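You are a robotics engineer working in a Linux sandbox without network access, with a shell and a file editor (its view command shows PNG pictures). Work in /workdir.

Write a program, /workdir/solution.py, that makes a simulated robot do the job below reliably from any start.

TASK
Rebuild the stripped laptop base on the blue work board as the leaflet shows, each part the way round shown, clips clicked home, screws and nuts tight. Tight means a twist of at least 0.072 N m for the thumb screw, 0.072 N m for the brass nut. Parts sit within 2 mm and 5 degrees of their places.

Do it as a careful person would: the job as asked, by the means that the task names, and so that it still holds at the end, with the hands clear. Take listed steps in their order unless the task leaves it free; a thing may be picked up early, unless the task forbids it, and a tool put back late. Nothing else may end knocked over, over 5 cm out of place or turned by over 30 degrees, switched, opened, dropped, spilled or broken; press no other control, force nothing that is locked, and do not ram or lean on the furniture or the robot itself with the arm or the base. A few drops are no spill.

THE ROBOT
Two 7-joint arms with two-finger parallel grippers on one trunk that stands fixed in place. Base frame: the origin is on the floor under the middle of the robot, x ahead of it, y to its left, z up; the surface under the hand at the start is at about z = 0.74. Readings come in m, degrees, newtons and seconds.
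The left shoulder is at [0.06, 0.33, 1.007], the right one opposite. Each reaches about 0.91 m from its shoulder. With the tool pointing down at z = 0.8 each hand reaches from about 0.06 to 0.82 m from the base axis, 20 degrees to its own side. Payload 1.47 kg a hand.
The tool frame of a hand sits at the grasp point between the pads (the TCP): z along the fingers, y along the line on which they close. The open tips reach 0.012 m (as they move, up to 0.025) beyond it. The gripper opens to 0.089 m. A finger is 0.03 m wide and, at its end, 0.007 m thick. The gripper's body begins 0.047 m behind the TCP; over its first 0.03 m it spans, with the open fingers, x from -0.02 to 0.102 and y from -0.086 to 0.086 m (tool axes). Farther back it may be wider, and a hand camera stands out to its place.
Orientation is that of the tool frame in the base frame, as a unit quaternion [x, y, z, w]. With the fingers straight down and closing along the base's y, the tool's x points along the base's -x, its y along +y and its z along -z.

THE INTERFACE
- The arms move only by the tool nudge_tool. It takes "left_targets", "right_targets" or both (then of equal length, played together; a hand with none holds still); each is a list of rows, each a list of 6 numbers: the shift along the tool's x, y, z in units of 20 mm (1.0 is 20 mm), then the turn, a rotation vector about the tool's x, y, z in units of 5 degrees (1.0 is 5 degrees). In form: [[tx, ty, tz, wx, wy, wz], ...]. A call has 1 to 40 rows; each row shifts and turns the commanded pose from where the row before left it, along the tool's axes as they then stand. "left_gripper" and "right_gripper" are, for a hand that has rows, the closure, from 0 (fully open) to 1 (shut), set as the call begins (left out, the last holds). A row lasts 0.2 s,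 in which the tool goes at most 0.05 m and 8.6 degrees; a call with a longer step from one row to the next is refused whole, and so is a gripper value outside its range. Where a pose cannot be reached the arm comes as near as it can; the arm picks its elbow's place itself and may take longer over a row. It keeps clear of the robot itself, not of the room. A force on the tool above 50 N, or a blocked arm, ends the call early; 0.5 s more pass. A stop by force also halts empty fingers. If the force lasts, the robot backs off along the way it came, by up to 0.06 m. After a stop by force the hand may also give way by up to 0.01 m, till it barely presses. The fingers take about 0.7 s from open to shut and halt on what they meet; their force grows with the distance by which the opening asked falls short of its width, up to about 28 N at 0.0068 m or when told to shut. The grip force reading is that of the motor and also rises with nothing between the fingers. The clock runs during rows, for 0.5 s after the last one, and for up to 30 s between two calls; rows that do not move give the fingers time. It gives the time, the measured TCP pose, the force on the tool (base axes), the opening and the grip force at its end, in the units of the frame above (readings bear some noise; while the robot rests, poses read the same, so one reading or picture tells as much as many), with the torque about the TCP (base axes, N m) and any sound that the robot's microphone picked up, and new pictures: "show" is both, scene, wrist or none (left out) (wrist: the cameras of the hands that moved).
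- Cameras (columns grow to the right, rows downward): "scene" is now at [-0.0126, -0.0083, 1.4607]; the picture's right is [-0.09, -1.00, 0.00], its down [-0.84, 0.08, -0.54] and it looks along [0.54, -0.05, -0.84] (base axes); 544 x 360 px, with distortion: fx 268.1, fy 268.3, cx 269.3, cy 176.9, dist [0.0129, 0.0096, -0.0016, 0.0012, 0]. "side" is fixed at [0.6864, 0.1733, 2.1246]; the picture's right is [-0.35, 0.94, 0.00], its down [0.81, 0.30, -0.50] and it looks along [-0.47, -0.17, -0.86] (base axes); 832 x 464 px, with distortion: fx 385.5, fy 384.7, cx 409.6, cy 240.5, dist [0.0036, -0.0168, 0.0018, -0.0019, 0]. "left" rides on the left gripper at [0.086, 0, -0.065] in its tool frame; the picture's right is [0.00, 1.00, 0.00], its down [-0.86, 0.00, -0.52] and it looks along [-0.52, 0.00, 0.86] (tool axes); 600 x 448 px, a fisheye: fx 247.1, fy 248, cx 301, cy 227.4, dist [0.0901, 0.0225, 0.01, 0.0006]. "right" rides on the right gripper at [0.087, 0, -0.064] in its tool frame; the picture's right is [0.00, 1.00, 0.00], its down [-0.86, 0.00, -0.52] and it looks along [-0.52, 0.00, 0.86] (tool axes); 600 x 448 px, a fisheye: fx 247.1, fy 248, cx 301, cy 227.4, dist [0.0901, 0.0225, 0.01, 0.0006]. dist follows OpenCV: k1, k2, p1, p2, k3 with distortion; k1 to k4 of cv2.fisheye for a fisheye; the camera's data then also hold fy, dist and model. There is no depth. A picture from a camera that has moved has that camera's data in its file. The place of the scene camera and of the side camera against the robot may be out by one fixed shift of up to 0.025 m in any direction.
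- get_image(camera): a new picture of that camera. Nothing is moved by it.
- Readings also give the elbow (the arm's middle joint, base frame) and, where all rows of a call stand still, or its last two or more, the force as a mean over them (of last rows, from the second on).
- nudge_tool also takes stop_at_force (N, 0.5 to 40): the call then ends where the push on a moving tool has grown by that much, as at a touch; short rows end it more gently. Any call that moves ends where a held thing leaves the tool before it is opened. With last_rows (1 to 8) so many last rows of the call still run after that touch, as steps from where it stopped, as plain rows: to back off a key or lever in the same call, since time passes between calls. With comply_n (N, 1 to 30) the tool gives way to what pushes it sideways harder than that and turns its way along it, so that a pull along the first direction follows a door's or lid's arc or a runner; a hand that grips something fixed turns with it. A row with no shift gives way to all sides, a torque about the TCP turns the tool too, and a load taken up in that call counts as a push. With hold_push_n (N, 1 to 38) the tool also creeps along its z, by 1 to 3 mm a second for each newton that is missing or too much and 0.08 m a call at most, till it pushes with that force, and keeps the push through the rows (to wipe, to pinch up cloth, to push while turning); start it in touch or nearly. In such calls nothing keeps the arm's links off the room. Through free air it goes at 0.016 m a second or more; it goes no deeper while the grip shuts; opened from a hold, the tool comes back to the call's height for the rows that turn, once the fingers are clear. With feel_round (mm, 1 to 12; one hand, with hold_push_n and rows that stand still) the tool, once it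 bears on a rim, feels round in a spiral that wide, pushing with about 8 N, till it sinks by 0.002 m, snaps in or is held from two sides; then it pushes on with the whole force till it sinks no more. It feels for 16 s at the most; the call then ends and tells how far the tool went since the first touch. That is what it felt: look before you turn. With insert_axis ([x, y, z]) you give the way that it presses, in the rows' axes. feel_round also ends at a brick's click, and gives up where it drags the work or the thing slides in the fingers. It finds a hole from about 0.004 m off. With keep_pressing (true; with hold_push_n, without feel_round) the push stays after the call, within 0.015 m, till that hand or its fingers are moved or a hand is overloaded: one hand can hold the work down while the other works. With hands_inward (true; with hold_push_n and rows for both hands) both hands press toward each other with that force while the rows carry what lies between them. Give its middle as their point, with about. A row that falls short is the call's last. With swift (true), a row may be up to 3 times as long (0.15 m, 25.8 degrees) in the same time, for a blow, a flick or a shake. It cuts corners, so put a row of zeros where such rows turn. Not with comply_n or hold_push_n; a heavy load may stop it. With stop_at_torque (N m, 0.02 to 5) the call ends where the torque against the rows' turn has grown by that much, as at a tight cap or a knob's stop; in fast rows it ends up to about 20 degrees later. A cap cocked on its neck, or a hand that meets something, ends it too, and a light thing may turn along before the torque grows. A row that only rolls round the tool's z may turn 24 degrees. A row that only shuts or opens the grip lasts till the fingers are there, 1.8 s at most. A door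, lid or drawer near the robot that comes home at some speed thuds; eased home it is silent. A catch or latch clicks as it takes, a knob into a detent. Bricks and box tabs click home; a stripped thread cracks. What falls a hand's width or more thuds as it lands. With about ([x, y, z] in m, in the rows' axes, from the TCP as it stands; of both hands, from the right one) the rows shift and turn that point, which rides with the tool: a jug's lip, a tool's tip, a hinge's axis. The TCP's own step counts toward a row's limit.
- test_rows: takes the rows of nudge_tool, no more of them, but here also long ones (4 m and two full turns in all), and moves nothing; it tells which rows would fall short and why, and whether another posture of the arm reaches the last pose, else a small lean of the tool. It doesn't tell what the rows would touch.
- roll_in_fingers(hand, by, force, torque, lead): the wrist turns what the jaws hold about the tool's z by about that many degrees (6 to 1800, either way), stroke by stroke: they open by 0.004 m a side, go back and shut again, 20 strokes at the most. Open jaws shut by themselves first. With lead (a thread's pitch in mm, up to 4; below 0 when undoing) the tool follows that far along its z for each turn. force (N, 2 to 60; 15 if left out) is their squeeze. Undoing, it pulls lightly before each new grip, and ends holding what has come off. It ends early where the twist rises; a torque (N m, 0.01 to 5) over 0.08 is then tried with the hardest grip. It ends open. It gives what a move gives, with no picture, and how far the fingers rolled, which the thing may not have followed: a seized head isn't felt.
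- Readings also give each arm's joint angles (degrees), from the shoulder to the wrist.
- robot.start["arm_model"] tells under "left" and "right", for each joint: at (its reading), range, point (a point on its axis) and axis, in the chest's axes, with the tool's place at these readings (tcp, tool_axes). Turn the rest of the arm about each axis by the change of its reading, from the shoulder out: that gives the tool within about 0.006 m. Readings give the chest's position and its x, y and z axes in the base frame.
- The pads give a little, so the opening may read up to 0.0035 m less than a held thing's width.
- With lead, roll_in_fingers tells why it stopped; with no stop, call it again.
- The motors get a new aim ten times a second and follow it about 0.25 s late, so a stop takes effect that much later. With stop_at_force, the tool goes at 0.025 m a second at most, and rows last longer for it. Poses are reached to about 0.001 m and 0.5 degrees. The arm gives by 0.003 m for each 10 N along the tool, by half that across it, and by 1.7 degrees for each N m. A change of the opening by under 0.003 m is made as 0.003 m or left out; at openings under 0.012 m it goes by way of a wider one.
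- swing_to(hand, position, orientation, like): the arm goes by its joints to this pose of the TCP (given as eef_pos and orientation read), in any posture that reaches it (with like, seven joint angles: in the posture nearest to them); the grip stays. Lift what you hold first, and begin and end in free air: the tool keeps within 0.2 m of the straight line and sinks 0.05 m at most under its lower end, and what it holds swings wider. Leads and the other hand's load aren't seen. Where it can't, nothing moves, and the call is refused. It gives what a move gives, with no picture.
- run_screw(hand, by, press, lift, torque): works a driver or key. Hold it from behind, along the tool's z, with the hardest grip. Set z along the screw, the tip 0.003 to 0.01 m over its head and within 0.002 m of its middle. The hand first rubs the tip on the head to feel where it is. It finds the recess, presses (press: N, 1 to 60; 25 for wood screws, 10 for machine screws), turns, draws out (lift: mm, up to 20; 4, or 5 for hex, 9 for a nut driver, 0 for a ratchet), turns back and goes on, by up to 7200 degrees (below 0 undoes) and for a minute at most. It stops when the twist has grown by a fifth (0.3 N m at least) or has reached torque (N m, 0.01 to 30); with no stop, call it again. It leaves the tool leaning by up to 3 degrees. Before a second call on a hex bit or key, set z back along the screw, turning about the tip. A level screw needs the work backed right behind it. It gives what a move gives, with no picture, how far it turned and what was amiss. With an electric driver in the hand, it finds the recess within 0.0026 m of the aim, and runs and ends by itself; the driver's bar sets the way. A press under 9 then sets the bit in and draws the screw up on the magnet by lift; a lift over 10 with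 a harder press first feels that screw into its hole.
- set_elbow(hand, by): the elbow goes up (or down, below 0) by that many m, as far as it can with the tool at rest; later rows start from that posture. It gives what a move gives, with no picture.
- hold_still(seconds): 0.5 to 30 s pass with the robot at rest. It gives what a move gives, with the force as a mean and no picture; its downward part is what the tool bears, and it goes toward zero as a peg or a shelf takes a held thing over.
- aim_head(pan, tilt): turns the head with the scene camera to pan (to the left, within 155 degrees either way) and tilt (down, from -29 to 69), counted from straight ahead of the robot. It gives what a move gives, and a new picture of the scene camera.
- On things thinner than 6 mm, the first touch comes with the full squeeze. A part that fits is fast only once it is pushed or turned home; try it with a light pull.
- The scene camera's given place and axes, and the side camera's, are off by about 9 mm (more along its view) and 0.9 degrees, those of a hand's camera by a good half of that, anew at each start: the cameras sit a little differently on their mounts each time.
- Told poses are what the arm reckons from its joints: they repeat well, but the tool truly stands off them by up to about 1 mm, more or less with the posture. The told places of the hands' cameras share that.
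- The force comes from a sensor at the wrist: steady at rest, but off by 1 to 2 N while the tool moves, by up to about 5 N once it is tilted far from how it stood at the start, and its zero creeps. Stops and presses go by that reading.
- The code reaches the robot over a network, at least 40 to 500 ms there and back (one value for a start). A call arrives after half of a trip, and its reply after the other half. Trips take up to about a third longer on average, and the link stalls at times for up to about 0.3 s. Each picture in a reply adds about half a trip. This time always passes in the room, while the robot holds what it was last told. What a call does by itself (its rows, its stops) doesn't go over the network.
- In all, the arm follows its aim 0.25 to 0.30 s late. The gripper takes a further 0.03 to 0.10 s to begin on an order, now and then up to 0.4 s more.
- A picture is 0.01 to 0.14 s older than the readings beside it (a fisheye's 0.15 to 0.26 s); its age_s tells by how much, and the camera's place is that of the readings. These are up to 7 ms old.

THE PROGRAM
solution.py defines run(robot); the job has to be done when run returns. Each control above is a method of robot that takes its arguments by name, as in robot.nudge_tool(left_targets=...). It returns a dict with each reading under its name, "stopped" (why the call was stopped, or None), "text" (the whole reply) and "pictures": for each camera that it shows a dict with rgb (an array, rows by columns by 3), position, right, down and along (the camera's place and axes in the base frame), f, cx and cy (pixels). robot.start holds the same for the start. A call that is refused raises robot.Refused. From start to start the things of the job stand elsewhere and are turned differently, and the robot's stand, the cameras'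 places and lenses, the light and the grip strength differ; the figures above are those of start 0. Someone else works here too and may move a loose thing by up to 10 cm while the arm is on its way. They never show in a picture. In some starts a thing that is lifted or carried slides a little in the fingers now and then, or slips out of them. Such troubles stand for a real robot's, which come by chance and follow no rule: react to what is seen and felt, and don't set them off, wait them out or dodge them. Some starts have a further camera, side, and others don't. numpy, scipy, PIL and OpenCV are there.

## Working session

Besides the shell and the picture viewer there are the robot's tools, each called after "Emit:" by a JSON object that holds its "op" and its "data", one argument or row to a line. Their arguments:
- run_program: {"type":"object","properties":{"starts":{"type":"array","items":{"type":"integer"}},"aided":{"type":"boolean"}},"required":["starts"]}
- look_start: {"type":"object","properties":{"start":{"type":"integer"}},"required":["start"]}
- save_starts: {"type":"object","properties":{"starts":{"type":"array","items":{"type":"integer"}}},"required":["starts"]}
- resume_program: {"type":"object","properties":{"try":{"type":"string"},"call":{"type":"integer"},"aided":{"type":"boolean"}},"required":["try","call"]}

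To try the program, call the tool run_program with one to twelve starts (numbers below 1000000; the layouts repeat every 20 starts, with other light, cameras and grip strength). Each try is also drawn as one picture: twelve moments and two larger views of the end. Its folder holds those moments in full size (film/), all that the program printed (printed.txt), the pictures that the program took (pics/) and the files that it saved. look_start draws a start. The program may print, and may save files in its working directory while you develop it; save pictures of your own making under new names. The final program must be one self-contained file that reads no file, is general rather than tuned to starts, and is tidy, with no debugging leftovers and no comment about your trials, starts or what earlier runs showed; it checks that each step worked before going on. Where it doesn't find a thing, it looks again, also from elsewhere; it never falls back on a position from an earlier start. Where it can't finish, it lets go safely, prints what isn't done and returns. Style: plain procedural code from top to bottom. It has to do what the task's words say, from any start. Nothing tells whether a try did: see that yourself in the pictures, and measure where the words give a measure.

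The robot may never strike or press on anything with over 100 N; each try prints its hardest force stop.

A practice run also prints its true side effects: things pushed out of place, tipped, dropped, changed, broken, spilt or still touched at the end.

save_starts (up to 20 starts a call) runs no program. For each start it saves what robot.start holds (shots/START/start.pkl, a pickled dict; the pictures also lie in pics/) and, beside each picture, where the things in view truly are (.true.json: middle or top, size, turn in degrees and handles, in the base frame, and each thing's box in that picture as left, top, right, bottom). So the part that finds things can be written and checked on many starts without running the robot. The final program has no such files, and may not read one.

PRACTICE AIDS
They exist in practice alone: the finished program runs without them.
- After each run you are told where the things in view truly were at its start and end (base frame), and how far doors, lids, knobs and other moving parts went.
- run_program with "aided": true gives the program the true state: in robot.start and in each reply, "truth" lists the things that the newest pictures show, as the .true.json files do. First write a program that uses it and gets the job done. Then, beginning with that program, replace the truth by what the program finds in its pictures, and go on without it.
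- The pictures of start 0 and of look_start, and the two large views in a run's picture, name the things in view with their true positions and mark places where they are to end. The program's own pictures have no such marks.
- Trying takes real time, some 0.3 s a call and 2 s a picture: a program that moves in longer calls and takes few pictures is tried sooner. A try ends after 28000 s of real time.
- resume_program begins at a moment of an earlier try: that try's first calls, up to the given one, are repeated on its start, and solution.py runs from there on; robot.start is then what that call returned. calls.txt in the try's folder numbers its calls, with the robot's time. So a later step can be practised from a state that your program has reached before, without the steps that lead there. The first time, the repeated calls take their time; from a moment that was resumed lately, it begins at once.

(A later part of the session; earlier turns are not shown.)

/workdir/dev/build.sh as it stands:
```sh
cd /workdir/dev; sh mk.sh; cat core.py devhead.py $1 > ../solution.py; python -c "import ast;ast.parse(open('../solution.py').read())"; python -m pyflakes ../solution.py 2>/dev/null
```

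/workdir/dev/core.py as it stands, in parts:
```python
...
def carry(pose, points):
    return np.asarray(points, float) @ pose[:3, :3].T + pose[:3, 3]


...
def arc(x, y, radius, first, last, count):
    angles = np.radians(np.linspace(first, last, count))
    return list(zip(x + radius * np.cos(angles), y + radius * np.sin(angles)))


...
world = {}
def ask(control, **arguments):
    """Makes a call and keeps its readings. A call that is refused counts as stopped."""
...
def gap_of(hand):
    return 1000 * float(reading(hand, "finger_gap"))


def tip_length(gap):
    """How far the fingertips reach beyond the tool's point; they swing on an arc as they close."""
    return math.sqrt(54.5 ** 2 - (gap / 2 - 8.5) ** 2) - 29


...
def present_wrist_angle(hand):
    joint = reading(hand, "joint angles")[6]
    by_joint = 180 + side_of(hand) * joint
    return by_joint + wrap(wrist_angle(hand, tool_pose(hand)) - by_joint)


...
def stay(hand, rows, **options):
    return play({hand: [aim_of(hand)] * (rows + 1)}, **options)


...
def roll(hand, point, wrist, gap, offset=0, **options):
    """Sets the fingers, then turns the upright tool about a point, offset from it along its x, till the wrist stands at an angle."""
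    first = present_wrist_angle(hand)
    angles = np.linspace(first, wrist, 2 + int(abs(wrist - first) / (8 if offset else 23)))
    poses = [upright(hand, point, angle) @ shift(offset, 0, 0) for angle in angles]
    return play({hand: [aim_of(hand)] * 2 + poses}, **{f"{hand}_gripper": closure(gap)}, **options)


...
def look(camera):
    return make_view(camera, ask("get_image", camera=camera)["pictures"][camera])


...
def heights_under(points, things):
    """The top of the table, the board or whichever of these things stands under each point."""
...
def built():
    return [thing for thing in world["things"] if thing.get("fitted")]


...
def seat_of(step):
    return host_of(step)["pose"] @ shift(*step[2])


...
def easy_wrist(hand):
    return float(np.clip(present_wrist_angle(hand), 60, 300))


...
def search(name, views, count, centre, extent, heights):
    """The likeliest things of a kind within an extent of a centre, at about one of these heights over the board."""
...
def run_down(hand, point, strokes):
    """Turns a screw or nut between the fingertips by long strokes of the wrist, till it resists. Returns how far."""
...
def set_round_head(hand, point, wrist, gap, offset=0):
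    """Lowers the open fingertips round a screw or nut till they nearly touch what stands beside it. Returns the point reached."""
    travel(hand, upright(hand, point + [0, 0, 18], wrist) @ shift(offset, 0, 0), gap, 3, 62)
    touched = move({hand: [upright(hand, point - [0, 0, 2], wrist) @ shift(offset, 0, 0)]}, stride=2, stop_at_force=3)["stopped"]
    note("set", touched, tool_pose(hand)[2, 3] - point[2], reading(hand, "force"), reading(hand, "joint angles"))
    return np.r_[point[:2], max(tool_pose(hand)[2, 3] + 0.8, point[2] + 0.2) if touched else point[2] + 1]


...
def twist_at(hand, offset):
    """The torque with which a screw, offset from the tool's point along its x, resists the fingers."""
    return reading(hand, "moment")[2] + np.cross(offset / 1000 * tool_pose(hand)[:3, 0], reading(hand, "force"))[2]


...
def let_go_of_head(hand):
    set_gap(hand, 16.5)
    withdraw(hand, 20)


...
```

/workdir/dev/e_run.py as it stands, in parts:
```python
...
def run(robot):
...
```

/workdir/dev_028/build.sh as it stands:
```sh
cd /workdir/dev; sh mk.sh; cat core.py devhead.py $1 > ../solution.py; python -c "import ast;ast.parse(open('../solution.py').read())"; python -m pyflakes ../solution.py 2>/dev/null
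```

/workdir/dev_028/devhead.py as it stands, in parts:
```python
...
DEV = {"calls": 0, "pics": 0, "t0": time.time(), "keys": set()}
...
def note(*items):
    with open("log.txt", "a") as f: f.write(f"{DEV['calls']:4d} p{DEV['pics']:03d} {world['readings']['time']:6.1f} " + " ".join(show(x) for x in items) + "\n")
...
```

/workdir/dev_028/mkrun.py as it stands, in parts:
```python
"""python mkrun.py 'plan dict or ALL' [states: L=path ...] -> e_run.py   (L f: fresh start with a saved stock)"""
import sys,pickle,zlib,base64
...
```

```bash
cd /workdir/dev; cat > law.py <<'EOF'
import glob,re,sys
wrap=lambda a:(a+180)%360-180
for d in sorted(glob.glob(f'/workdir/runs/{sys.argv[1]}_*')):
    s='';y=None;cum=0;w0=None
    for l in open(d+'/log.txt'):
        if 'PROBE' in l: s+='\n'+d[-3:]+' '+' '.join(l.split()[4:])+': '; y=None; cum=0
        if 'roll_in_fingers' in l: s+='('+re.search(r'rolled: (-?[\d.]+)',l)[1].split('.')[0]+('t' if 'twist' in l else '')+('h' if 'too hard' in l else '')+')'
        m=re.search(r'WATCH (\S+) (\S+) (\S+) (\S+) (\S+) (\S+)',l)
        if not m: continue
        if m[2]=='None': s+=f' {m[1]}?'; continue
        yy=float(m[2]); dy=0 if y is None else (y-yy+(200 if m[1]=='undo' else 40))%360-(200 if m[1]=='undo' else 40); y=yy
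        tag={'step':'','open':'|','end':'~'}.get(m[1],m[1])
        s+=f' {tag}{dy:.0f}'+(f'/{100*float(m[4]):.0f}' if m[1] not in('open','D','start','undo0','e') else '')
    print(s)
EOF
python law.py 039
```

```text
161 screw 46:  start0 D261 D260 D258 e90 e90 e92 e90 e94 e91 e91 e91 e88 e73 |-12 8/6 3/6 3/3 3/6 2/7 4/4 |-1 6/0 3/-1 3/-0 3/-2 3/-1 undo00 undo-87/-1 undo-44/-1 E90/-1 E90/-2 Er83/6 E5/4 Er3/6 E2/3 E2/2 E2/-3 E2/2 E2/3 E2/4 E2/3 E2/2 E2/2 ET1/-2 E2/4 Er1/6 Er2/7 E2/5 E1/2 E0/0 F2/5 F1/5 F1/8 F2/12 F1/6 F1/8
161 screw -46:  start0 D141 D164 D137 D-19 D136 D189 |0 18/3 3/2 2/2 1/0 4/1 2/2 |0 3/0 3/-1 3/0 3/-2 3/0 undo00 undo-122/0 undo-30/0 undo-19/-1

163 nut 10:  start0 D259 D255 D262 D260 D259 D254 |0 ~235/2 |0 121/3 3/2 4/2 3/1 3/1 3/0 |0 3/1 3/0 3/0 4/-1 3/0 undo00 undo-103/0

205 screw 46:  start0 D261 D260 D258 e89 e90 e89 e89 e89 e89 e86 e79 e75 e60 |-29 6/10 3/10 3/10 3/9 3/10 3/9 |0 3/4 3/3 3/4 3/6 3/4 undo00 undo-90/2 undo-65/1 E89/4 E90/-2 E89/-1 E91/-2 ET43/-3 ETr0/-5 ETr5/-3 ETr2/-1 ET2/-3 ETr2/-2 E2/4 ETr2/6 F1/12 F2/5 F2/6 F0/-2 F19/3 F2/2
205 screw -46:  start0 D2 D6 D251 D240 D213 D236 |0 21/3 2/0 3/1 3/2 3/2 3/1 |0 2/0 3/2 3/1 3/2 3/2 undo00 undo-148/-4 undo-56/2

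209 nut 10:  start0 D266 D260 D260 D249 D262 D260 |0 ~226/0 |0 58/-3 ~167/1 |0 63/3 3/2 2/2 3/4 2/3 2/3 |0 4/4 3/4 2/4 3/6 3/5 undo01 undo144/2

217 screw 46:  start0 D261 D94 D127 e87 e86 e86 e87 e88 e90 e84 e74 e83 e76 |-11 3/7 3/7 3/6 3/7 3/7 4/8 |0 3/2 4/4 2/3 4/3 3/4 undo00 undo-87/2 undo-71/2 E88/1 E87/2 E89/2 E88/1 E87/3 E87/-0 E87/3 E48/5 E3/2 E1/-1 F9/7 F2/5 F1/6 F2/4 F1/4 F1/2
217 screw -46:  start0 D239 D207 D241 D242 D242 D240 |0 118/4 3/1 3/0 4/1 3/1 3/1 |0 2/0 4/0 3/0 3/2 2/5 undo00 undo148/-1

220 nut 10:  start0 D260 D256 D260 D260 D260 D256 |0 ~235/-1 |0 ~235/0 |0 42/3 3/2 2/2 3/3 2/3 3/3 |0 0/1 0/1 0/2 1/3 2/3 undo00 undo-181/2

227 screw 46:  start0 D261 D262 D255 e85 e87 e87 e89 e89 e87 e83 e77 e88 e74 |-8 10/3 2/5 3/4 3/5 3/4 3/4 |0 2/1 4/2 3/2 3/2 3/1 undo00 undo-87/3 undo-53/2 E88/-1 E87/-2 E87/-0 E86/-2 ET42/-4 E3/2 ET2/1 E3/2 E2/-1 ETr0/-4 E3/-2 ET1/4 E3/5 Er2/6 E0/0 F1/8 F2/5 F1/6 F1/7 F1/7 F2/2
227 screw -46:  start0 D204 D229 D159 D215 D236 D237 |0 20/4 3/1 3/-1 3/1 3/1 3/1 |0 3/1 3/0 2/0 3/0 3/2 undo00 undo-138/2 undo-41/-4

233 nut 10:  start0 D262 D260 D259 D254 D260 D260 |0 ~228/1 |0 ~223/1 |1 30/3 2/2 3/3 3/3 2/2 3/2 |0 0/-1 2/-1 2/0 3/1 3/1 undo00 undo138/1

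250 screw 46:  start0 D261 D259 D-1 e87 e86 e87 e86 e86 e87 e89 e89 e84 e86 |-1 7/3 3/2 3/3 2/1 3/2 2/1 |0 3/1 2/1 3/1 3/2 3/2 undo00 undo-87/2 undo-78/2 E86/2 E87/-2 E87/-0 E87/-2 E88/-2 E87/1 E68/2 E10/-2 E2/2 E2/1 ET2/-2 ET1/-3 E0/-1 F3/-0 F2/5 F2/7 F1/5 F1/2 F0/4
250 screw -46:  start0 D239 D211 D213 D212 D210 D207 |0 10/4 2/2 3/3 3/2 3/3 3/2 |0 3/3 3/3 2/2 3/4 2/7 undo00 undo-65/1 undo-52/1 undo-119/-5

252 nut 10:  start0 D261 D259 D258 D258 D262 D261 |0 ~227/-1 |-1 ~225/2 |0 56/3 2/3 3/3 3/4 2/3 3/6 |0 2/3 1/4 2/3 1/6 1/4 undo00 undo-130/1

274 screw 46:  start0 D261 D260 D258 e89 e89 e90 e89 e89 e90 e15 e90 e90 e89 |0 83/3 ~0/3 |0 3/2 3/1 3/3 3/1 3/1 |0 3/3 3/2 3/4 3/1 4/3 undo00 undo-91/0 undo-66/-0 E89/-1 E90/1 E88/4 Er25/6 E5/5 E2/3 E2/1 ET3/-2 E2/4 E2/3 ETr1/-1 ET1/-2 E2/4 E1/5 E3/3 E2/4 E1/-2 F1/7 F1/2 F2/3 F1/2 F1/7 F2/8
274 screw -46:  start0 D13 D225 D232 D58 D56 D215 |0 12/-3 10/3 2/2 2/3 2/1 3/0 4/0 |0 2/1 3/1 3/2 2/2 4/2 undo00 undo-22/-4 undo-61/-6 undo-90/-5 undo-39/1

276 screw 46:  start0 D260 D259 D260 e88 e89 e89 e89 e89 e88 e91 e69 e81 e73 |-16 10/6 2/6 3/6 3/6 3/5 3/6 |0 4/6 3/4 3/5 4/5 2/4 undo00 undo-88/2 undo-47/3 E90/2 E91/4 E90/-1 Er62/6 ETr2/-1 ET4/0 E3/-0 E0/1 F7/8 F2/7 F0/0 F1/5 F2/10 F1/9
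276 screw -46:  start0 D260 D242 D218 D239 D238 D236 |0 7/3 2/1 3/1 3/2 3/1 3/1 |0 4/2 3/2 3/1 3/2 2/4 undo00 undo-144/2 undo-15/0 undo-19/-4
```

```bash
cd /workdir/dev; cat > xk.txt <<'EOF'
def watch(tag, hand, offset=0):
    look(hand)
    T = DEV["last"] or []
    T = T["things"] if isinstance(T, dict) else T
    near = [t for t in T if ("screw" in t["name"] or "nut" in t["name"]) and math.dist(np.array(t["centre"][:2]) * 1000, DEV["seat"][:2, 3]) < 6]
    if near:
        low = -300 if tag.startswith("undo") else -60
        DEV["cum"] = DEV.get("cum", 0) + (DEV.get("yaw", near[0]["yaw"]) - near[0]["yaw"] - low) % 360 + low
        DEV["yaw"] = near[0]["yaw"]
    note("WATCH", tag, round(DEV.get("cum", 0)) if near else None, f"{twist_at(hand, offset) - DEV.get('z', 0):.3f}", gap_of(hand), present_wrist_angle(hand))
    return DEV.get("cum", 0)
def rif(hand, point, tag, wrist=180, **kw):
    roll(hand, point, wrist, 19); ask("roll_in_fingers", hand=hand, **{"by": 120, "force": 25, "lead": 0.05, **kw})
    return watch(tag, hand)
def undo(hand, point, goal):
    y = DEV["cum"]
    for k in range(4):
        if y < goal + 12: break
        y = rif(hand, point, "undo", 150, by=-float(max(y - goal, 15)), force=30, lead=-0.05)
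def tighten(step, hand):
    seat = DEV["seat"] = seat_of(step); L = world["layout"]
    note("PROBE", step[0], step[2][0])
    swept = carry(seat, [(*point, 0) for radius in (12, 18, 24) for point in arc(0, 0, radius, 0, 355, 72)])
    height = max(heights_under(swept, built()).max() - seat[2, 3], 4)
    head = seat[:3, 3] + [0, 0, height + tip_length(12)]
    point = set_round_head(hand, head, easy_wrist(hand), 19)
    y = watch("start", hand)
    for k in range(10):
        run_down(hand, point, 1); y0, y = y, watch("D", hand)
        if k > 4 and y - y0 < 200: break
    def edges():
        offset, hi, lo = 9, 256, 169
        let_go_of_head(hand); p = set_round_head(hand, seat[:3, 3] + [0, 0, 5 + tip_length(12)], 210, 16.5, offset)
        resisted = [False] * 14
        while len(resisted) < 28 and sum(resisted[-7:]) < 5:
            roll(hand, p, hi, 16.5, offset); world["aims"].pop(hand); DEV["z"] = untwisted = twist_at(hand, offset)
            stopped = "torque grew" in roll(hand, p, lo, 4, offset, stop_at_torque=0.12)["text"]
            resisted.append(bool(hi - present_wrist_angle(hand) < 40 if stopped else twist_at(hand, offset) > untwisted + 0.055))
            watch("E" + ("T" if stopped else "") + ("r" if resisted[-1] else ""), hand, offset)
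            if gap_of(hand) < 10.6: break
        DEV["z"] = 0; let_go_of_head(hand); set_round_head(hand, head, 180, 19)
    def ladder(torques):
        for i, torque in enumerate(torques): rif(hand, point, f"A{torque}:", (200, 150)[i % 2], torque=torque)
    def steps():
        for stroke in range(3):
            roll(hand, point, 220, 19); world["aims"].pop(hand); stay(hand, 2); DEV["z"] = twist_at(hand, 0); watch("open", hand)
            for w in range(213, 170, -7):
                roll(hand, point, w, 4); watch("step", hand)
        DEV["z"] = 0
    try:
        ladder((0.12, 0.12, 0.15, 0.2))
        top = rif(hand, point, "B", force=20)
        note("TOP", top)
        undo(hand, point, top - 130)
        ladder((0.03, 0.05, 0.072, 0.072, 0.1, 0.12))
        if step[0] == "screw":
            undo(hand, point, top - 130)
            edges(); ladder((0.072, 0.12)); rif(hand, point, "B", force=20)
        undo(hand, point, top - 100)
        steps()
        rif(hand, point, "B", force=20)
    except TimeoutError: raise
    except Exception: traceback.print_exc()
    let_go_of_head(hand)
    return True
globals().update(watch=watch, tighten=tighten, rif=rif, undo=undo)
EOF
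cat > law.py <<'EOF'
import glob,re,sys
for d in sorted(glob.glob(f'/workdir/runs/{sys.argv[1]}_*')):
    s='';text=open(d+'/log.txt').read(); m=re.search(r'TOP (\S+)',text); top=float(m[1]) if m else 0
    for l in text.splitlines():
        if 'PROBE' in l: s+='\n'+d[-3:]+' '+' '.join(l.split()[4:])+': '
        if 'roll_in_fingers' in l: s+=' ('+re.search(r'rolled: (-?[\d.]+)',l)[1].split('.')[0]+('t' if 'twist' in l else '')+('h' if 'too hard' in l else '')+('n' if 'nothing' in l else '')+')'
        m=re.search(r'WATCH (\S+) (\S+) (\S+) (\S+) (\S+)',l)
        if not m: continue
        if m[2]=='None': s+=f' {m[1]}?'; continue
        tag={'step':'','open':'|'}.get(m[1],m[1])
        s+=('' if s.endswith(')') else ' ')+f'{tag}{float(m[2])-top:.0f}'+(f'/{100*float(m[3]):.0f}' if m[1][0] in 'sE' else '')
    print(s)
EOF
python - <<'EOF'
import subprocess
code=open('xk.txt').read(); compile(code,'x','exec')
S={1:161,5:205,7:227,10:250,16:276,3:163,0:220,13:233}
plans={L:[code,7,8] if i<5 else [code,7,10,11,12] for i,L in enumerate(S)}
subprocess.run(['python','mkrun.py',repr(plans),'2400']+[f'{L}f=023_start{s}/state_stock.pkl' for L,s in S.items()])
EOF
sh build.sh e_run.py
```

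```text
(no output)
```

Emit:
{"op": "run_program", "data": {
  "starts": [161,205,227,250,276,163,220,233],
  "aided": true
}}

```text
start 161: the program ran to its end; ended at 711 s after 234 calls; force stops 0; side effects: none; picture: runs/040_start161/film.png
truly, at the start (base frame, m): laptop speaker middle [0.269, 0.43, 0.754], turned -172.0 degrees; laptop speaker middle [0.386, 0.306, 0.754], turned -166.0 degrees; red port card middle [0.375, 0.225, 0.76], turned -90.0 degrees; orange switch card middle [0.368, 0.365, 0.76], turned -90.0 degrees; laptop mainboard middle [0.508, -0.27, 0.77], turned -90.0 degrees; socket processor middle [0.285, -0.052, 0.757], turned -90.0 degrees; laptop heat sink middle [0.36, -0.215, 0.761], turned -90.0 degrees; laptop fan middle [0.385, -0.335, 0.753], turned -90.0 degrees; power jack middle [0.248, 0.181, 0.754], turned -6.0 degrees; small drive middle [0.46, 0.235, 0.752], turned -90.0 degrees; thumb screw middle [0.244, 0.301, 0.754], turned 142.0 degrees; thumb screw middle [0.474, 0.423, 0.754], turned 148.0 degrees; brass nut middle [0.321, -0.434, 0.745], turned 152.0 degrees; brass nut middle [0.27, -0.175, 0.753], turned 100.0 degrees; laptop memory middle [0.285, 0.138, 0.758], turned -90.0 degrees; laptop memory middle [0.285, 0.036, 0.758], turned -90.0 degrees
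truly, at the end (base frame, m): laptop speaker middle [0.269, 0.43, 0.754], turned -172.0 degrees; laptop speaker middle [0.386, 0.306, 0.754], turned -166.0 degrees; red port card middle [0.375, 0.225, 0.76], turned -90.0 degrees; orange switch card middle [0.368, 0.365, 0.76], turned -90.0 degrees; laptop mainboard middle [0.422, -0.038, 0.766], turned -90.0 degrees; socket processor middle [0.285, -0.052, 0.757], turned -90.0 degrees; laptop heat sink middle [0.36, -0.215, 0.761], turned -90.0 degrees; laptop fan middle [0.385, -0.335, 0.753], turned -90.0 degrees; power jack middle [0.248, 0.181, 0.754], turned -6.0 degrees; small drive middle [0.46, 0.235, 0.752], turned -90.0 degrees; thumb screw middle [0.376, 0.042, 0.762], turned -40.0 degrees; brass nut middle [0.321, -0.434, 0.745], turned 152.0 degrees; brass nut middle [0.27, -0.175, 0.753], turned 100.0 degrees; laptop memory middle [0.285, 0.138, 0.758], turned -90.0 degrees; laptop memory middle [0.285, 0.036, 0.758], turned -90.0 degrees; radio card middle [0.285, -0.118, 0.757], turned -90.0 degrees
Traceback (most recent call last):
  File "solution.py", line 2600, in run
    note("STEP", i, STEPS[i][0]); ok = do_step(STEPS[i]); save_state(i)
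                                       ~~~~~~~^^^^^^^^^^
  File "solution.py", line 2512, in do_step
    return _do_step(step)
  File "solution.py", line 2437, in do_step
    if hand and secure(thing, step, hand):
                ~~~~~~^^^^^^^^^^^^^^^^^^^
  File "solution.py", line 2379, in secure
    return screw_home(thing, step, hand, fast)
  File "solution.py", line 2362, in screw_home
    if tighten(step, hand):
       ~~~~~~~^^^^^^^^^^^^
  File "<string>", line 59, in tighten
  File "<string>", line 19, in undo
  File "<string>", line 14, in rif
  File "<string>", line 2, in watch
  File "solution.py", line 2470, in look
    view = _look(camera)
  File "solution.py", line 802, in look
    return make_view(camera, ask("get_image", camera=camera)["pictures"][camera])
                             ~~~^^^^^^^^^^^^^^^^^^^^^^^^^^^^
  File "solution.py", line 2461, in ask
    if time.time() - DEV["t0"] > LIMIT: note("TIME LIMIT"); raise TimeoutError("dev time limit")
                                                            ^^^^^^^^^^^^^^^^^^^^^^^^^^^^^^^^^^^^
TimeoutError: dev time limit

start 205: the program ran to its end; ended at 608 s after 243 calls; force stops 0; side effects: none; picture: runs/040_start205/film.png
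truly, at the start (base frame, m): laptop speaker middle [0.501, 0.512, 0.754], turned 149.0 degrees; laptop speaker middle [0.575, 0.468, 0.754], turned 75.0 degrees; red port card middle [0.475, 0.275, 0.76], turned -90.0 degrees; orange switch card middle [0.468, 0.415, 0.76], turned -90.0 degrees; laptop mainboard middle [0.608, -0.22, 0.77], turned -90.0 degrees; socket processor middle [0.385, -0.002, 0.757], turned -90.0 degrees; laptop heat sink middle [0.381, -0.164, 0.753], turned -176.0 degrees; laptop fan middle [0.486, -0.177, 0.753], turned 138.0 degrees; power jack middle [0.324, 0.327, 0.747], turned 67.0 degrees; small drive middle [0.56, 0.285, 0.752], turned -90.0 degrees; thumb screw middle [0.395, 0.434, 0.754], turned 36.0 degrees; thumb screw middle [0.556, 0.405, 0.754], turned -40.0 degrees; brass nut middle [0.39, -0.321, 0.753], turned 7.0 degrees; brass nut middle [0.501, -0.365, 0.753], turned -102.0 degrees; laptop memory middle [0.385, 0.188, 0.758], turned -90.0 degrees; laptop memory middle [0.385, 0.086, 0.758], turned -90.0 degrees
truly, at the end (base frame, m): laptop speaker middle [0.502, 0.516, 0.753], turned 154.0 degrees; laptop speaker middle [0.575, 0.468, 0.754], turned 75.0 degrees; red port card middle [0.475, 0.275, 0.76], turned -90.0 degrees; orange switch card middle [0.468, 0.415, 0.76], turned -90.0 degrees; laptop mainboard middle [0.522, 0.011, 0.766], turned -90.0 degrees; socket processor middle [0.385, -0.002, 0.757], turned -90.0 degrees; laptop heat sink middle [0.381, -0.164, 0.753], turned -176.0 degrees; laptop fan middle [0.486, -0.177, 0.753], turned 138.0 degrees; power jack middle [0.324, 0.327, 0.747], turned 67.0 degrees; small drive middle [0.56, 0.285, 0.752], turned -90.0 degrees; thumb screw middle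 [0.395, 0.433, 0.754], turned 36.0 degrees; thumb screw middle [0.476, 0.091, 0.762], turned -110.0 degrees; brass nut middle [0.39, -0.321, 0.753], turned 7.0 degrees; brass nut middle [0.501, -0.365, 0.753], turned -102.0 degrees; laptop memory middle [0.385, 0.188, 0.758], turned -90.0 degrees; laptop memory middle [0.385, 0.086, 0.758], turned -90.0 degrees

start 227: the program ran to its end; ended at 604 s after 237 calls; force stops 0; side effects: none; picture: runs/040_start227/film.png
truly, at the start (base frame, m): laptop speaker middle [0.604, 0.44, 0.754], turned 31.0 degrees; laptop speaker middle [0.401, 0.326, 0.754], turned -76.0 degrees; red port card middle [0.525, 0.275, 0.76], turned -90.0 degrees; orange switch card middle [0.518, 0.415, 0.76], turned -90.0 degrees; laptop mainboard middle [0.658, -0.22, 0.77], turned -90.0 degrees; socket processor middle [0.435, -0.002, 0.757], turned -90.0 degrees; laptop heat sink middle [0.51, -0.165, 0.761], turned -90.0 degrees; laptop fan middle [0.406, -0.33, 0.753], turned -41.0 degrees; power jack middle [0.529, 0.533, 0.748], turned -17.0 degrees; small drive middle [0.61, 0.285, 0.752], turned -90.0 degrees; thumb screw middle [0.576, 0.49, 0.754], turned -63.0 degrees; thumb screw middle [0.44, 0.494, 0.754], turned 152.0 degrees; brass nut middle [0.524, -0.328, 0.753], turned -94.0 degrees; brass nut middle [0.401, -0.122, 0.753], turned 108.0 degrees; laptop memory middle [0.435, 0.188, 0.758], turned -90.0 degrees; laptop memory middle [0.435, 0.086, 0.758], turned -90.0 degrees
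truly, at the end (base frame, m): laptop speaker middle [0.604, 0.44, 0.754], turned 31.0 degrees; laptop speaker middle [0.401, 0.326, 0.754], turned -76.0 degrees; red port card middle [0.525, 0.275, 0.76], turned -90.0 degrees; orange switch card middle [0.518, 0.415, 0.76], turned -90.0 degrees; laptop mainboard middle [0.572, 0.012, 0.766], turned -90.0 degrees; socket processor middle [0.435, -0.002, 0.757], turned -90.0 degrees; laptop heat sink middle [0.51, -0.165, 0.761], turned -90.0 degrees; laptop fan middle [0.406, -0.33, 0.753], turned -41.0 degrees; power jack middle [0.529, 0.533, 0.748], turned -17.0 degrees; small drive middle [0.61, 0.285, 0.752], turned -90.0 degrees; thumb screw middle [0.526, 0.092, 0.762], turned -109.0 degrees; thumb screw middle [0.441, 0.496, 0.754], turned 63.0 degrees; laptop memory middle [0.435, 0.188, 0.758], turned -90.0 degrees; laptop memory middle [0.435, 0.086, 0.758], turned -90.0 degrees; radio card middle [0.435, -0.068, 0.757], turned -90.0 degrees; clock cell middle [0.442, 0.27, 0.758], turned -90.0 degrees
Traceback (most recent call last):
  File "solution.py", line 2600, in run
    note("STEP", i, STEPS[i][0]); ok = do_step(STEPS[i]); save_state(i)
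                                       ~~~~~~~^^^^^^^^^^
  File "solution.py", line 2512, in do_step
    return _do_step(step)
  File "solution.py", line 2437, in do_step
    if hand and secure(thing, step, hand):
                ~~~~~~^^^^^^^^^^^^^^^^^^^
  File "solution.py", line 2379, in secure
    return screw_home(thing, step, hand, fast)
  File "solution.py", line 2362, in screw_home
    if tighten(step, hand):
       ~~~~~~~^^^^^^^^^^^^
  File "<string>", line 61, in tighten
  File "<string>", line 14, in rif
  File "<string>", line 2, in watch
  File "solution.py", line 2470, in look
    view = _look(camera)
  File "solution.py", line 802, in look
    return make_view(camera, ask("get_image", camera=camera)["pictures"][camera])
                             ~~~^^^^^^^^^^^^^^^^^^^^^^^^^^^^
  File "solution.py", line 2461, in ask
    if time.time() - DEV["t0"] > LIMIT: note("TIME LIMIT"); raise TimeoutError("dev time limit")
                                                            ^^^^^^^^^^^^^^^^^^^^^^^^^^^^^^^^^^^^
TimeoutError: dev time limit

start 250: the program ran to its end; ended at 494 s after 141 calls; force stops 0; side effects: none; picture: runs/040_start250/film.png
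truly, at the start (base frame, m): laptop speaker middle [0.405, 0.319, 0.754], turned 123.0 degrees; laptop speaker middle [0.538, 0.294, 0.754], turned 17.0 degrees; red port card middle [0.525, 0.225, 0.76], turned -90.0 degrees; orange switch card middle [0.518, 0.365, 0.76], turned -90.0 degrees; laptop mainboard middle [0.658, -0.27, 0.77], turned -90.0 degrees; socket processor middle [0.435, -0.052, 0.757], turned -90.0 degrees; laptop heat sink middle [0.51, -0.215, 0.761], turned -90.0 degrees; laptop fan middle [0.386, -0.238, 0.752], turned -131.0 degrees; power jack middle [0.392, 0.193, 0.754], turned -29.0 degrees; small drive middle [0.61, 0.235, 0.752], turned -90.0 degrees; thumb screw middle [0.66, 0.44, 0.754], turned -76.0 degrees; thumb screw middle [0.449, 0.427, 0.754], turned -97.0 degrees; brass nut middle [0.469, -0.387, 0.753], turned 39.0 degrees; brass nut middle [0.51, -0.295, 0.753], turned 171.0 degrees; laptop memory middle [0.435, 0.138, 0.758], turned -90.0 degrees; laptop memory middle [0.435, 0.036, 0.758], turned -90.0 degrees
truly, at the end (base frame, m): laptop speaker middle [0.405, 0.319, 0.754], turned 123.0 degrees; laptop speaker middle [0.538, 0.294, 0.754], turned 17.0 degrees; red port card middle [0.525, 0.225, 0.76], turned -90.0 degrees; orange switch card middle [0.518, 0.365, 0.76], turned -90.0 degrees; laptop mainboard middle [0.572, -0.039, 0.766], turned -90.0 degrees; socket processor middle [0.435, -0.052, 0.757], turned -90.0 degrees; laptop heat sink middle [0.51, -0.215, 0.761], turned -90.0 degrees; laptop fan middle [0.384, -0.238, 0.752], turned -131.0 degrees; power jack middle [0.392, 0.193, 0.754], turned -29.0 degrees; small drive middle [0.61, 0.235, 0.752], turned -90.0 degrees; thumb screw middle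 [0.661, 0.438, 0.754], turned -71.0 degrees; thumb screw middle [0.526, 0.042, 0.764], turned -98.0 degrees; brass nut middle [0.469, -0.387, 0.753], turned 39.0 degrees; laptop memory middle [0.435, 0.138, 0.758], turned -90.0 degrees; laptop memory middle [0.435, 0.036, 0.758], turned -90.0 degrees; radio card middle [0.435, -0.118, 0.757], turned -90.0 degrees
Traceback (most recent call last):
  File "solution.py", line 2600, in run
    note("STEP", i, STEPS[i][0]); ok = do_step(STEPS[i]); save_state(i)
                                       ~~~~~~~^^^^^^^^^^
  File "solution.py", line 2512, in do_step
    return _do_step(step)
  File "solution.py", line 2437, in do_step
    if hand and secure(thing, step, hand):
                ~~~~~~^^^^^^^^^^^^^^^^^^^
  File "solution.py", line 2379, in secure
    return screw_home(thing, step, hand, fast)
  File "solution.py", line 2362, in screw_home
    if tighten(step, hand):
       ~~~~~~~^^^^^^^^^^^^
  File "<string>", line 57, in tighten
  File "<string>", line 19, in undo
  File "<string>", line 14, in rif
  File "<string>", line 2, in watch
  File "solution.py", line 2470, in look
    view = _look(camera)
  File "solution.py", line 802, in look
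    return make_view(camera, ask("get_image", camera=camera)["pictures"][camera])
                             ~~~^^^^^^^^^^^^^^^^^^^^^^^^^^^^
  File "solution.py", line 2461, in ask
    if time.time() - DEV["t0"] > LIMIT: note("TIME LIMIT"); raise TimeoutError("dev time limit")
                                                            ^^^^^^^^^^^^^^^^^^^^^^^^^^^^^^^^^^^^
TimeoutError: dev time limit

start 276: the program ran to its end; ended at 673 s after 215 calls; force stops 0; side effects: none; picture: runs/040_start276/film.png
truly, at the start (base frame, m): laptop speaker middle [0.561, 0.351, 0.754], turned -59.0 degrees; laptop speaker middle [0.392, 0.036, 0.754], turned -78.0 degrees; red port card middle [0.525, 0.125, 0.76], turned -90.0 degrees; orange switch card middle [0.518, 0.265, 0.76], turned -90.0 degrees; laptop mainboard middle [0.658, -0.37, 0.77], turned -90.0 degrees; socket processor middle [0.435, -0.152, 0.757], turned -90.0 degrees; laptop heat sink middle [0.51, -0.315, 0.761], turned -90.0 degrees; laptop fan middle [0.385, -0.323, 0.752], turned -54.0 degrees; power jack middle [0.426, 0.183, 0.754], turned 32.0 degrees; small drive middle [0.61, 0.135, 0.752], turned -90.0 degrees; thumb screw middle [0.481, 0.355, 0.754], turned -9.0 degrees; thumb screw middle [0.472, 0.097, 0.754], turned -9.0 degrees; brass nut middle [0.425, -0.428, 0.753], turned -68.0 degrees; brass nut middle [0.54, -0.403, 0.753], turned 64.0 degrees; laptop memory middle [0.435, 0.038, 0.758], turned -90.0 degrees; laptop memory middle [0.435, -0.064, 0.758], turned -90.0 degrees
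truly, at the end (base frame, m): laptop speaker middle [0.561, 0.351, 0.754], turned -59.0 degrees; laptop speaker middle [0.392, 0.036, 0.754], turned -78.0 degrees; red port card middle [0.525, 0.125, 0.76], turned -90.0 degrees; orange switch card middle [0.518, 0.265, 0.76], turned -90.0 degrees; laptop mainboard middle [0.572, -0.138, 0.766], turned -90.0 degrees; socket processor middle [0.435, -0.152, 0.757], turned -90.0 degrees; laptop heat sink middle [0.51, -0.315, 0.761], turned -90.0 degrees; laptop fan middle [0.382, -0.323, 0.751], turned -54.0 degrees; power jack middle [0.426, 0.183, 0.754], turned 32.0 degrees; small drive middle [0.61, 0.135, 0.752], turned -90.0 degrees; thumb screw middle [0.482, 0.356, 0.754], turned 35.0 degrees; thumb screw middle [0.526, -0.058, 0.762], turned -131.0 degrees; laptop memory middle [0.435, 0.038, 0.758], turned -90.0 degrees; laptop memory middle [0.435, -0.064, 0.758], turned -90.0 degrees; radio card middle [0.435, -0.218, 0.757], turned -90.0 degrees; clock cell middle [0.442, 0.12, 0.758], turned -90.0 degrees
Traceback (most recent call last):
  File "solution.py", line 2600, in run
    note("STEP", i, STEPS[i][0]); ok = do_step(STEPS[i]); save_state(i)
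                                       ~~~~~~~^^^^^^^^^^
  File "solution.py", line 2512, in do_step
    return _do_step(step)
  File "solution.py", line 2437, in do_step
    if hand and secure(thing, step, hand):
                ~~~~~~^^^^^^^^^^^^^^^^^^^
  File "solution.py", line 2379, in secure
    return screw_home(thing, step, hand, fast)
  File "solution.py", line 2362, in screw_home
    if tighten(step, hand):
       ~~~~~~~^^^^^^^^^^^^
  File "<string>", line 59, in tighten
  File "<string>", line 19, in undo
  File "<string>", line 14, in rif
  File "<string>", line 2, in watch
  File "solution.py", line 2470, in look
    view = _look(camera)
  File "solution.py", line 802, in look
    return make_view(camera, ask("get_image", camera=camera)["pictures"][camera])
                             ~~~^^^^^^^^^^^^^^^^^^^^^^^^^^^^
  File "solution.py", line 2461, in ask
    if time.time() - DEV["t0"] > LIMIT: note("TIME LIMIT"); raise TimeoutError("dev time limit")
                                                            ^^^^^^^^^^^^^^^^^^^^^^^^^^^^^^^^^^^^
TimeoutError: dev time limit

start 163: the program ran to its end; ended at 516 s after 224 calls; force stops 0; side effects: none; picture: runs/040_start163/film.png
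truly, at the start (base frame, m): laptop speaker middle [0.629, 0.496, 0.754], turned 82.0 degrees; laptop speaker middle [0.564, 0.511, 0.754], turned -122.0 degrees; red port card middle [0.525, 0.325, 0.76], turned -90.0 degrees; orange switch card middle [0.518, 0.465, 0.76], turned -90.0 degrees; laptop mainboard middle [0.658, -0.17, 0.77], turned -90.0 degrees; socket processor middle [0.435, 0.048, 0.757], turned -90.0 degrees; laptop heat sink middle [0.44, -0.098, 0.753], turned -83.0 degrees; laptop fan middle [0.452, -0.328, 0.752], turned -173.0 degrees; power jack middle [0.455, 0.354, 0.754], turned -26.0 degrees; small drive middle [0.61, 0.335, 0.752], turned -90.0 degrees; thumb screw middle [0.46, 0.542, 0.754], turned -95.0 degrees; thumb screw middle [0.437, 0.472, 0.754], turned -30.0 degrees; brass nut middle [0.392, -0.202, 0.753], turned -45.0 degrees; brass nut middle [0.54, -0.317, 0.753], turned 150.0 degrees; laptop memory middle [0.435, 0.238, 0.758], turned -90.0 degrees; laptop memory middle [0.435, 0.136, 0.758], turned -90.0 degrees
truly, at the end (base frame, m): laptop speaker middle [0.629, 0.496, 0.754], turned 82.0 degrees; laptop speaker middle [0.564, 0.511, 0.754], turned -122.0 degrees; red port card middle [0.525, 0.325, 0.76], turned -90.0 degrees; orange switch card middle [0.518, 0.465, 0.76], turned -90.0 degrees; laptop mainboard middle [0.572, 0.062, 0.766], turned -90.0 degrees; socket processor middle [0.582, 0.028, 0.764], turned -90.0 degrees; laptop heat sink middle [0.624, 0.019, 0.764], turned -90.0 degrees; laptop fan middle [0.453, -0.33, 0.751], turned -174.0 degrees; power jack middle [0.455, 0.354, 0.754], turned -26.0 degrees; small drive middle [0.61, 0.335, 0.752], turned -90.0 degrees; brass nut middle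 [0.582, 0.056, 0.774], turned -140.0 degrees; brass nut middle [0.54, -0.317, 0.753], turned 150.0 degrees; laptop memory middle [0.435, 0.238, 0.758], turned -90.0 degrees; laptop memory middle [0.435, 0.136, 0.758], turned -90.0 degrees; radio card middle [0.435, -0.018, 0.757], turned -90.0 degrees; clock cell middle [0.442, 0.32, 0.758], turned -90.0 degrees

start 220: the program ran to its end; ended at 513 s after 233 calls; force stops 0; side effects: none; picture: runs/040_start220/film.png
truly, at the start (base frame, m): laptop speaker middle [0.382, 0.252, 0.754], turned -94.0 degrees; laptop speaker middle [0.452, 0.357, 0.754], turned -94.0 degrees; red port card middle [0.425, 0.125, 0.76], turned -90.0 degrees; orange switch card middle [0.418, 0.265, 0.76], turned -90.0 degrees; laptop mainboard middle [0.558, -0.37, 0.77], turned -90.0 degrees; socket processor middle [0.335, -0.152, 0.757], turned -90.0 degrees; laptop heat sink middle [0.41, -0.315, 0.761], turned -90.0 degrees; laptop fan middle [0.352, -0.508, 0.753], turned 88.0 degrees; power jack middle [0.312, 0.243, 0.754], turned -163.0 degrees; small drive middle [0.51, 0.135, 0.752], turned -90.0 degrees; thumb screw middle [0.487, 0.358, 0.754], turned 88.0 degrees; thumb screw middle [0.281, 0.273, 0.746], turned -34.0 degrees; brass nut middle [0.485, -0.466, 0.753], turned -30.0 degrees; brass nut middle [0.314, -0.292, 0.753], turned -47.0 degrees; laptop memory middle [0.335, 0.038, 0.758], turned -90.0 degrees; laptop memory middle [0.335, -0.064, 0.758], turned -90.0 degrees
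truly, at the end (base frame, m): laptop speaker middle [0.382, 0.252, 0.754], turned -94.0 degrees; laptop speaker middle [0.452, 0.357, 0.754], turned -94.0 degrees; red port card middle [0.425, 0.125, 0.76], turned -90.0 degrees; orange switch card middle [0.418, 0.265, 0.76], turned -90.0 degrees; laptop mainboard middle [0.473, -0.138, 0.766], turned -90.0 degrees; socket processor middle [0.482, -0.172, 0.764], turned -90.0 degrees; laptop heat sink middle [0.524, -0.181, 0.764], turned -90.0 degrees; laptop fan middle [0.352, -0.508, 0.753], turned 88.0 degrees; power jack middle [0.312, 0.243, 0.754], turned -163.0 degrees; small drive middle [0.51, 0.135, 0.752], turned -90.0 degrees; thumb screw middle [0.488, 0.359, 0.754], turned 38.0 degrees; thumb screw middle [0.281, 0.273, 0.746], turned -34.0 degrees; brass nut middle [0.485, -0.466, 0.753], turned -30.0 degrees; brass nut middle [0.483, -0.144, 0.774], turned -41.0 degrees; laptop memory middle [0.335, 0.038, 0.758], turned -90.0 degrees; laptop memory middle [0.335, -0.064, 0.758], turned -90.0 degrees

start 233: the program ran to its end; ended at 469 s after 219 calls; force stops 0; side effects: none; picture: runs/040_start233/film.png
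truly, at the start (base frame, m): laptop speaker middle [0.387, 0.357, 0.754], turned 0.0 degrees; laptop speaker middle [0.311, 0.276, 0.754], turned -53.0 degrees; red port card middle [0.375, 0.125, 0.76], turned -90.0 degrees; orange switch card middle [0.368, 0.265, 0.76], turned -90.0 degrees; laptop mainboard middle [0.508, -0.37, 0.77], turned -90.0 degrees; socket processor middle [0.285, -0.152, 0.757], turned -90.0 degrees; laptop heat sink middle [0.36, -0.315, 0.761], turned -90.0 degrees; laptop fan middle [0.342, -0.525, 0.752], turned 162.0 degrees; power jack middle [0.48, 0.249, 0.754], turned -150.0 degrees; small drive middle [0.46, 0.135, 0.752], turned -90.0 degrees; thumb screw middle [0.247, -0.044, 0.754], turned -87.0 degrees; thumb screw middle [0.398, 0.196, 0.754], turned -108.0 degrees; brass nut middle [0.369, -0.399, 0.753], turned 177.0 degrees; brass nut middle [0.233, -0.417, 0.745], turned -124.0 degrees; laptop memory middle [0.285, 0.038, 0.758], turned -90.0 degrees; laptop memory middle [0.285, -0.064, 0.758], turned -90.0 degrees
truly, at the end (base frame, m): laptop speaker middle [0.387, 0.357, 0.754], turned 0.0 degrees; laptop speaker middle [0.311, 0.276, 0.754], turned -53.0 degrees; red port card middle [0.375, 0.125, 0.76], turned -90.0 degrees; orange switch card middle [0.368, 0.265, 0.76], turned -90.0 degrees; laptop mainboard middle [0.422, -0.138, 0.766], turned -90.0 degrees; socket processor middle [0.432, -0.173, 0.764], turned -90.0 degrees; laptop heat sink middle [0.474, -0.182, 0.764], turned -90.0 degrees; laptop fan middle [0.342, -0.526, 0.752], turned 162.0 degrees; power jack middle [0.48, 0.249, 0.754], turned -150.0 degrees; small drive middle [0.46, 0.135, 0.752], turned -90.0 degrees; thumb screw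 middle [0.248, -0.045, 0.754], turned -60.0 degrees; thumb screw middle [0.399, 0.194, 0.754], turned -71.0 degrees; brass nut middle [0.432, -0.144, 0.774], turned 159.0 degrees; brass nut middle [0.233, -0.417, 0.745], turned -124.0 degrees; laptop memory middle [0.285, 0.038, 0.758], turned -90.0 degrees; laptop memory middle [0.285, -0.064, 0.758], turned -90.0 degrees
```

```bash
cd /workdir/dev; cp final_solution.py ../solution.py; python law.py 040
```

```text
161 screw -46:  start-2001/0 D-1741 D-1496 D-1236 D-990 D-747 D-488 D-238 D-44 (17t)A0.12:-42 (1t)A0.12:-39 (120)A0.15:-7 (120)A0.2:-3 (120)B0 (-130)undo-6 (-124)undo-6 (-124)undo-7 (-123)undo-8 (0t)A0.03:-7 (0t)A0.05:-7 (0t)A0.072:-7 (1t)A0.072:-6 (1t)A0.1:-6 (1t)A0.12:-5 (-125)undo-8 (-122)undo-9 (-121)undo-10 (-120)undo-11 ET-9/-2 E-7/4 E-6/4 Er-4/7 ET-2/2 E-1/5 E1/5 ETr1/-3 E2/4 ET4/-3 ETr4/-1 ETr4/-2 E5/3 ET6/-4 (1t)A0.072:6 (1t)A0.12:6 (120)B9 (-109)

163 nut 10:  start-2159/-1 D-1900 D-1646 D-1384 D-1124 D-865 D-611 D-349 D-89 D-58 (31t)A0.12:-52 (36t)A0.12:-45 (2t)A0.15:-38 (120)A0.2:-13 (120)B0 (-130)undo-19 (-111)undo-68 (-62)undo-130 (2t)A0.03:-116 (18t)A0.05:-99 (11t)A0.072:-70 (2t)A0.072:-70 (18t)A0.1:-64 (22t)A0.12:-59 (-41)undo-77 (-23)undo-100 |-100 -98/2 -92/2 -86/3 -80/2 -74/3 -68/4 -62/5 |-62 -59/4 -55/4 -54/3 -52/5 -51/4 -50/2 -50/-1 |-50 -50/-1 -49/3 -47/6 -45/5 -44/6 -43/6 -43/3 (120)B-22

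205 screw -46:  start-1841/-1 D-1590 D-1342 D-1097 D-852 D-613 D-373 D-281 (120)A0.12:-162 (120)A0.12:-43 (120)A0.15:-6 (120)A0.2:-3 (120)B0 (-130)undo-93 (-37)undo-127 (22t)A0.03:-90 (47t)A0.05:-42 (2t)A0.072:-36 (1t)A0.072:-36 (1t)A0.1:-35 (22t)A0.12:-33 (-97)undo-126 E-42/-1 ETr-30/-0 ETr-29/-3 ETr-28/-2 ETr-28/-1 ETr-26/-3 (1t)A0.072:-16 (10t)A0.12:-12 (120)B-5 (-95)undo-27 (-73)undo-28 (-72)undo-29 (-71)undo-97 |-97 -90/4 -83/0 -76/-2 -68/0 -64/10 -63/10 -58/3 |-58 -56/1 -49/4 -43/2 -36/4 -31/5 -30/9 -29/10 |-29 -29/6 -28/8 -27/6 -27/4 -27/2 -25/5 -19/11 (120)B-5

220 nut 10:  start-2153/1 D-1906 D-1645 D-1385 D-1126 D-869 D-609 D-349 D-101 D-63 (12t)A0.12:-56 (17t)A0.12:-47 (41t)A0.15:-33 (120)A0.2:-16 (120)B0 (-130)undo-23 (-107)undo-85 (-45)undo-120 (2t)A0.03:-108 (11t)A0.05:-97 (18t)A0.072:-72 (2t)A0.072:-69 (2t)A0.1:-65 (11t)A0.12:-59 (-41)undo-100 |-100 -93/2 -86/2 -79/5 -72/4 -66/4 -60/4 -55/5 |-55 -50/7 -47/6 -45/5 -43/5 -42/2 -42/3 -42/-1 |-42 -42/1 -41/4 -39/6 -37/6 -35/5 -34/6 -34/3 (120)B-15

227 screw -46:  start-1843/0 D-1583 D-1334 D-1075 D-831 D-587 D-345 D-103 D-28 (22t)A0.12:-14 (2t)A0.12:-13 (120)A0.15:-6 (120)A0.2:-3 (120)B0 (-130)undo-28 (-102)undo-29 (-101)undo-30 (-100)undo-31 (2t)A0.03:-31 (0t)A0.05:-25 (0t)A0.072:-19 (2t)A0.072:-21 (2t)A0.1:-13 (2t)A0.12:-11 (-119)undo-31 (-99)undo-32 (-98)undo-33 (-97)undo-113 E-42/0 ETr-33/0 E-30/3 E-30/-1 (1t)A0.072:-36 (22t)A0.12:-32 (120)B-7 (-93)undo-47 (-53)undo-100 |-100 -93/2 -86/2 -79/1 -72/1 -65/2 -58/4 -51/4 |-51 -45/6 -39/4 -38/2 -35/0 -34/9 -33/8 -33/5 |-33 -33/5 -32/5 -32/4 -32/2 -32/6 -31/10 -31/4 (120)

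233 nut 10:  start-2162/0 D-1901 D-1641 D-1381 D-1127 D-866 D-606 D-347 D-93 D-54 (12t)A0.12:-50 (11t)A0.12:-46 (22t)A0.15:-38 (120)A0.2:-8 (120)B0 (-130)undo-22 (-108)undo-118 (-15)undo-133 (28t)A0.03:-95 (2t)A0.05:-90 (2t)A0.072:-75 (2t)A0.072:-61 (2t)A0.1:-58 (2t)A0.12:-52 (-48)undo-101 |-101 -93/2 -86/1 -79/2 -72/2 -65/2 -62/2 -61/3 |-61 -61/3 -61/0 -61/2 -59/4 -54/4 -51/5 -49/3 |-49 -47/6 -45/6 -44/5 -44/3 -44/-1 -43/5 -40/6 (120)B-19

250 screw -46:  start-1596/1 D-1346 D-1231 D-1051 D-856 D-749 D-552 (120)A0.12:-423 (120)A0.12:-314 (120)A0.15:-217 (120)A0.2:-99 (120)B0 (-130)undo-131 (17t)A0.03:-115 (28t)A0.05:-83 (120)A0.072:25 (120)A0.072:134 (79t)A0.1:215 (21t)A0.12:218 (-348)undo240 (-370)undo228 (-358)undo231 (-361)

276 screw -46:  start-1857/1 D-1597 D-1350 D-1091 D-843 D-584 D-332 D-73 D-33 (1t)A0.12:-31 (1t)A0.12:-29 (120)A0.15:-3 (120)A0.2:0 (0n)B0 (0n)undo0 (-130)undo-28 (-102)undo-28 (-102)undo-29 (0t)A0.03:-29 (0t)A0.05:-29 (1t)A0.072:-29 (1t)A0.072:-28 (1t)A0.1:-17 (2t)A0.12:-7 (-123)undo-30 (0n)undo-8 (-122)undo-31 (-99)undo-33 E-18/4 E-16/5 ET-14/0 E-12/4 ET-11/-2 Er-10/6 Er-8/7 Er-7/7 ET-6/-3 Er-4/6 Er-3/7 (1t)A0.072:-3 (10t)A0.12:-3 (120)B-1 (-99)
```

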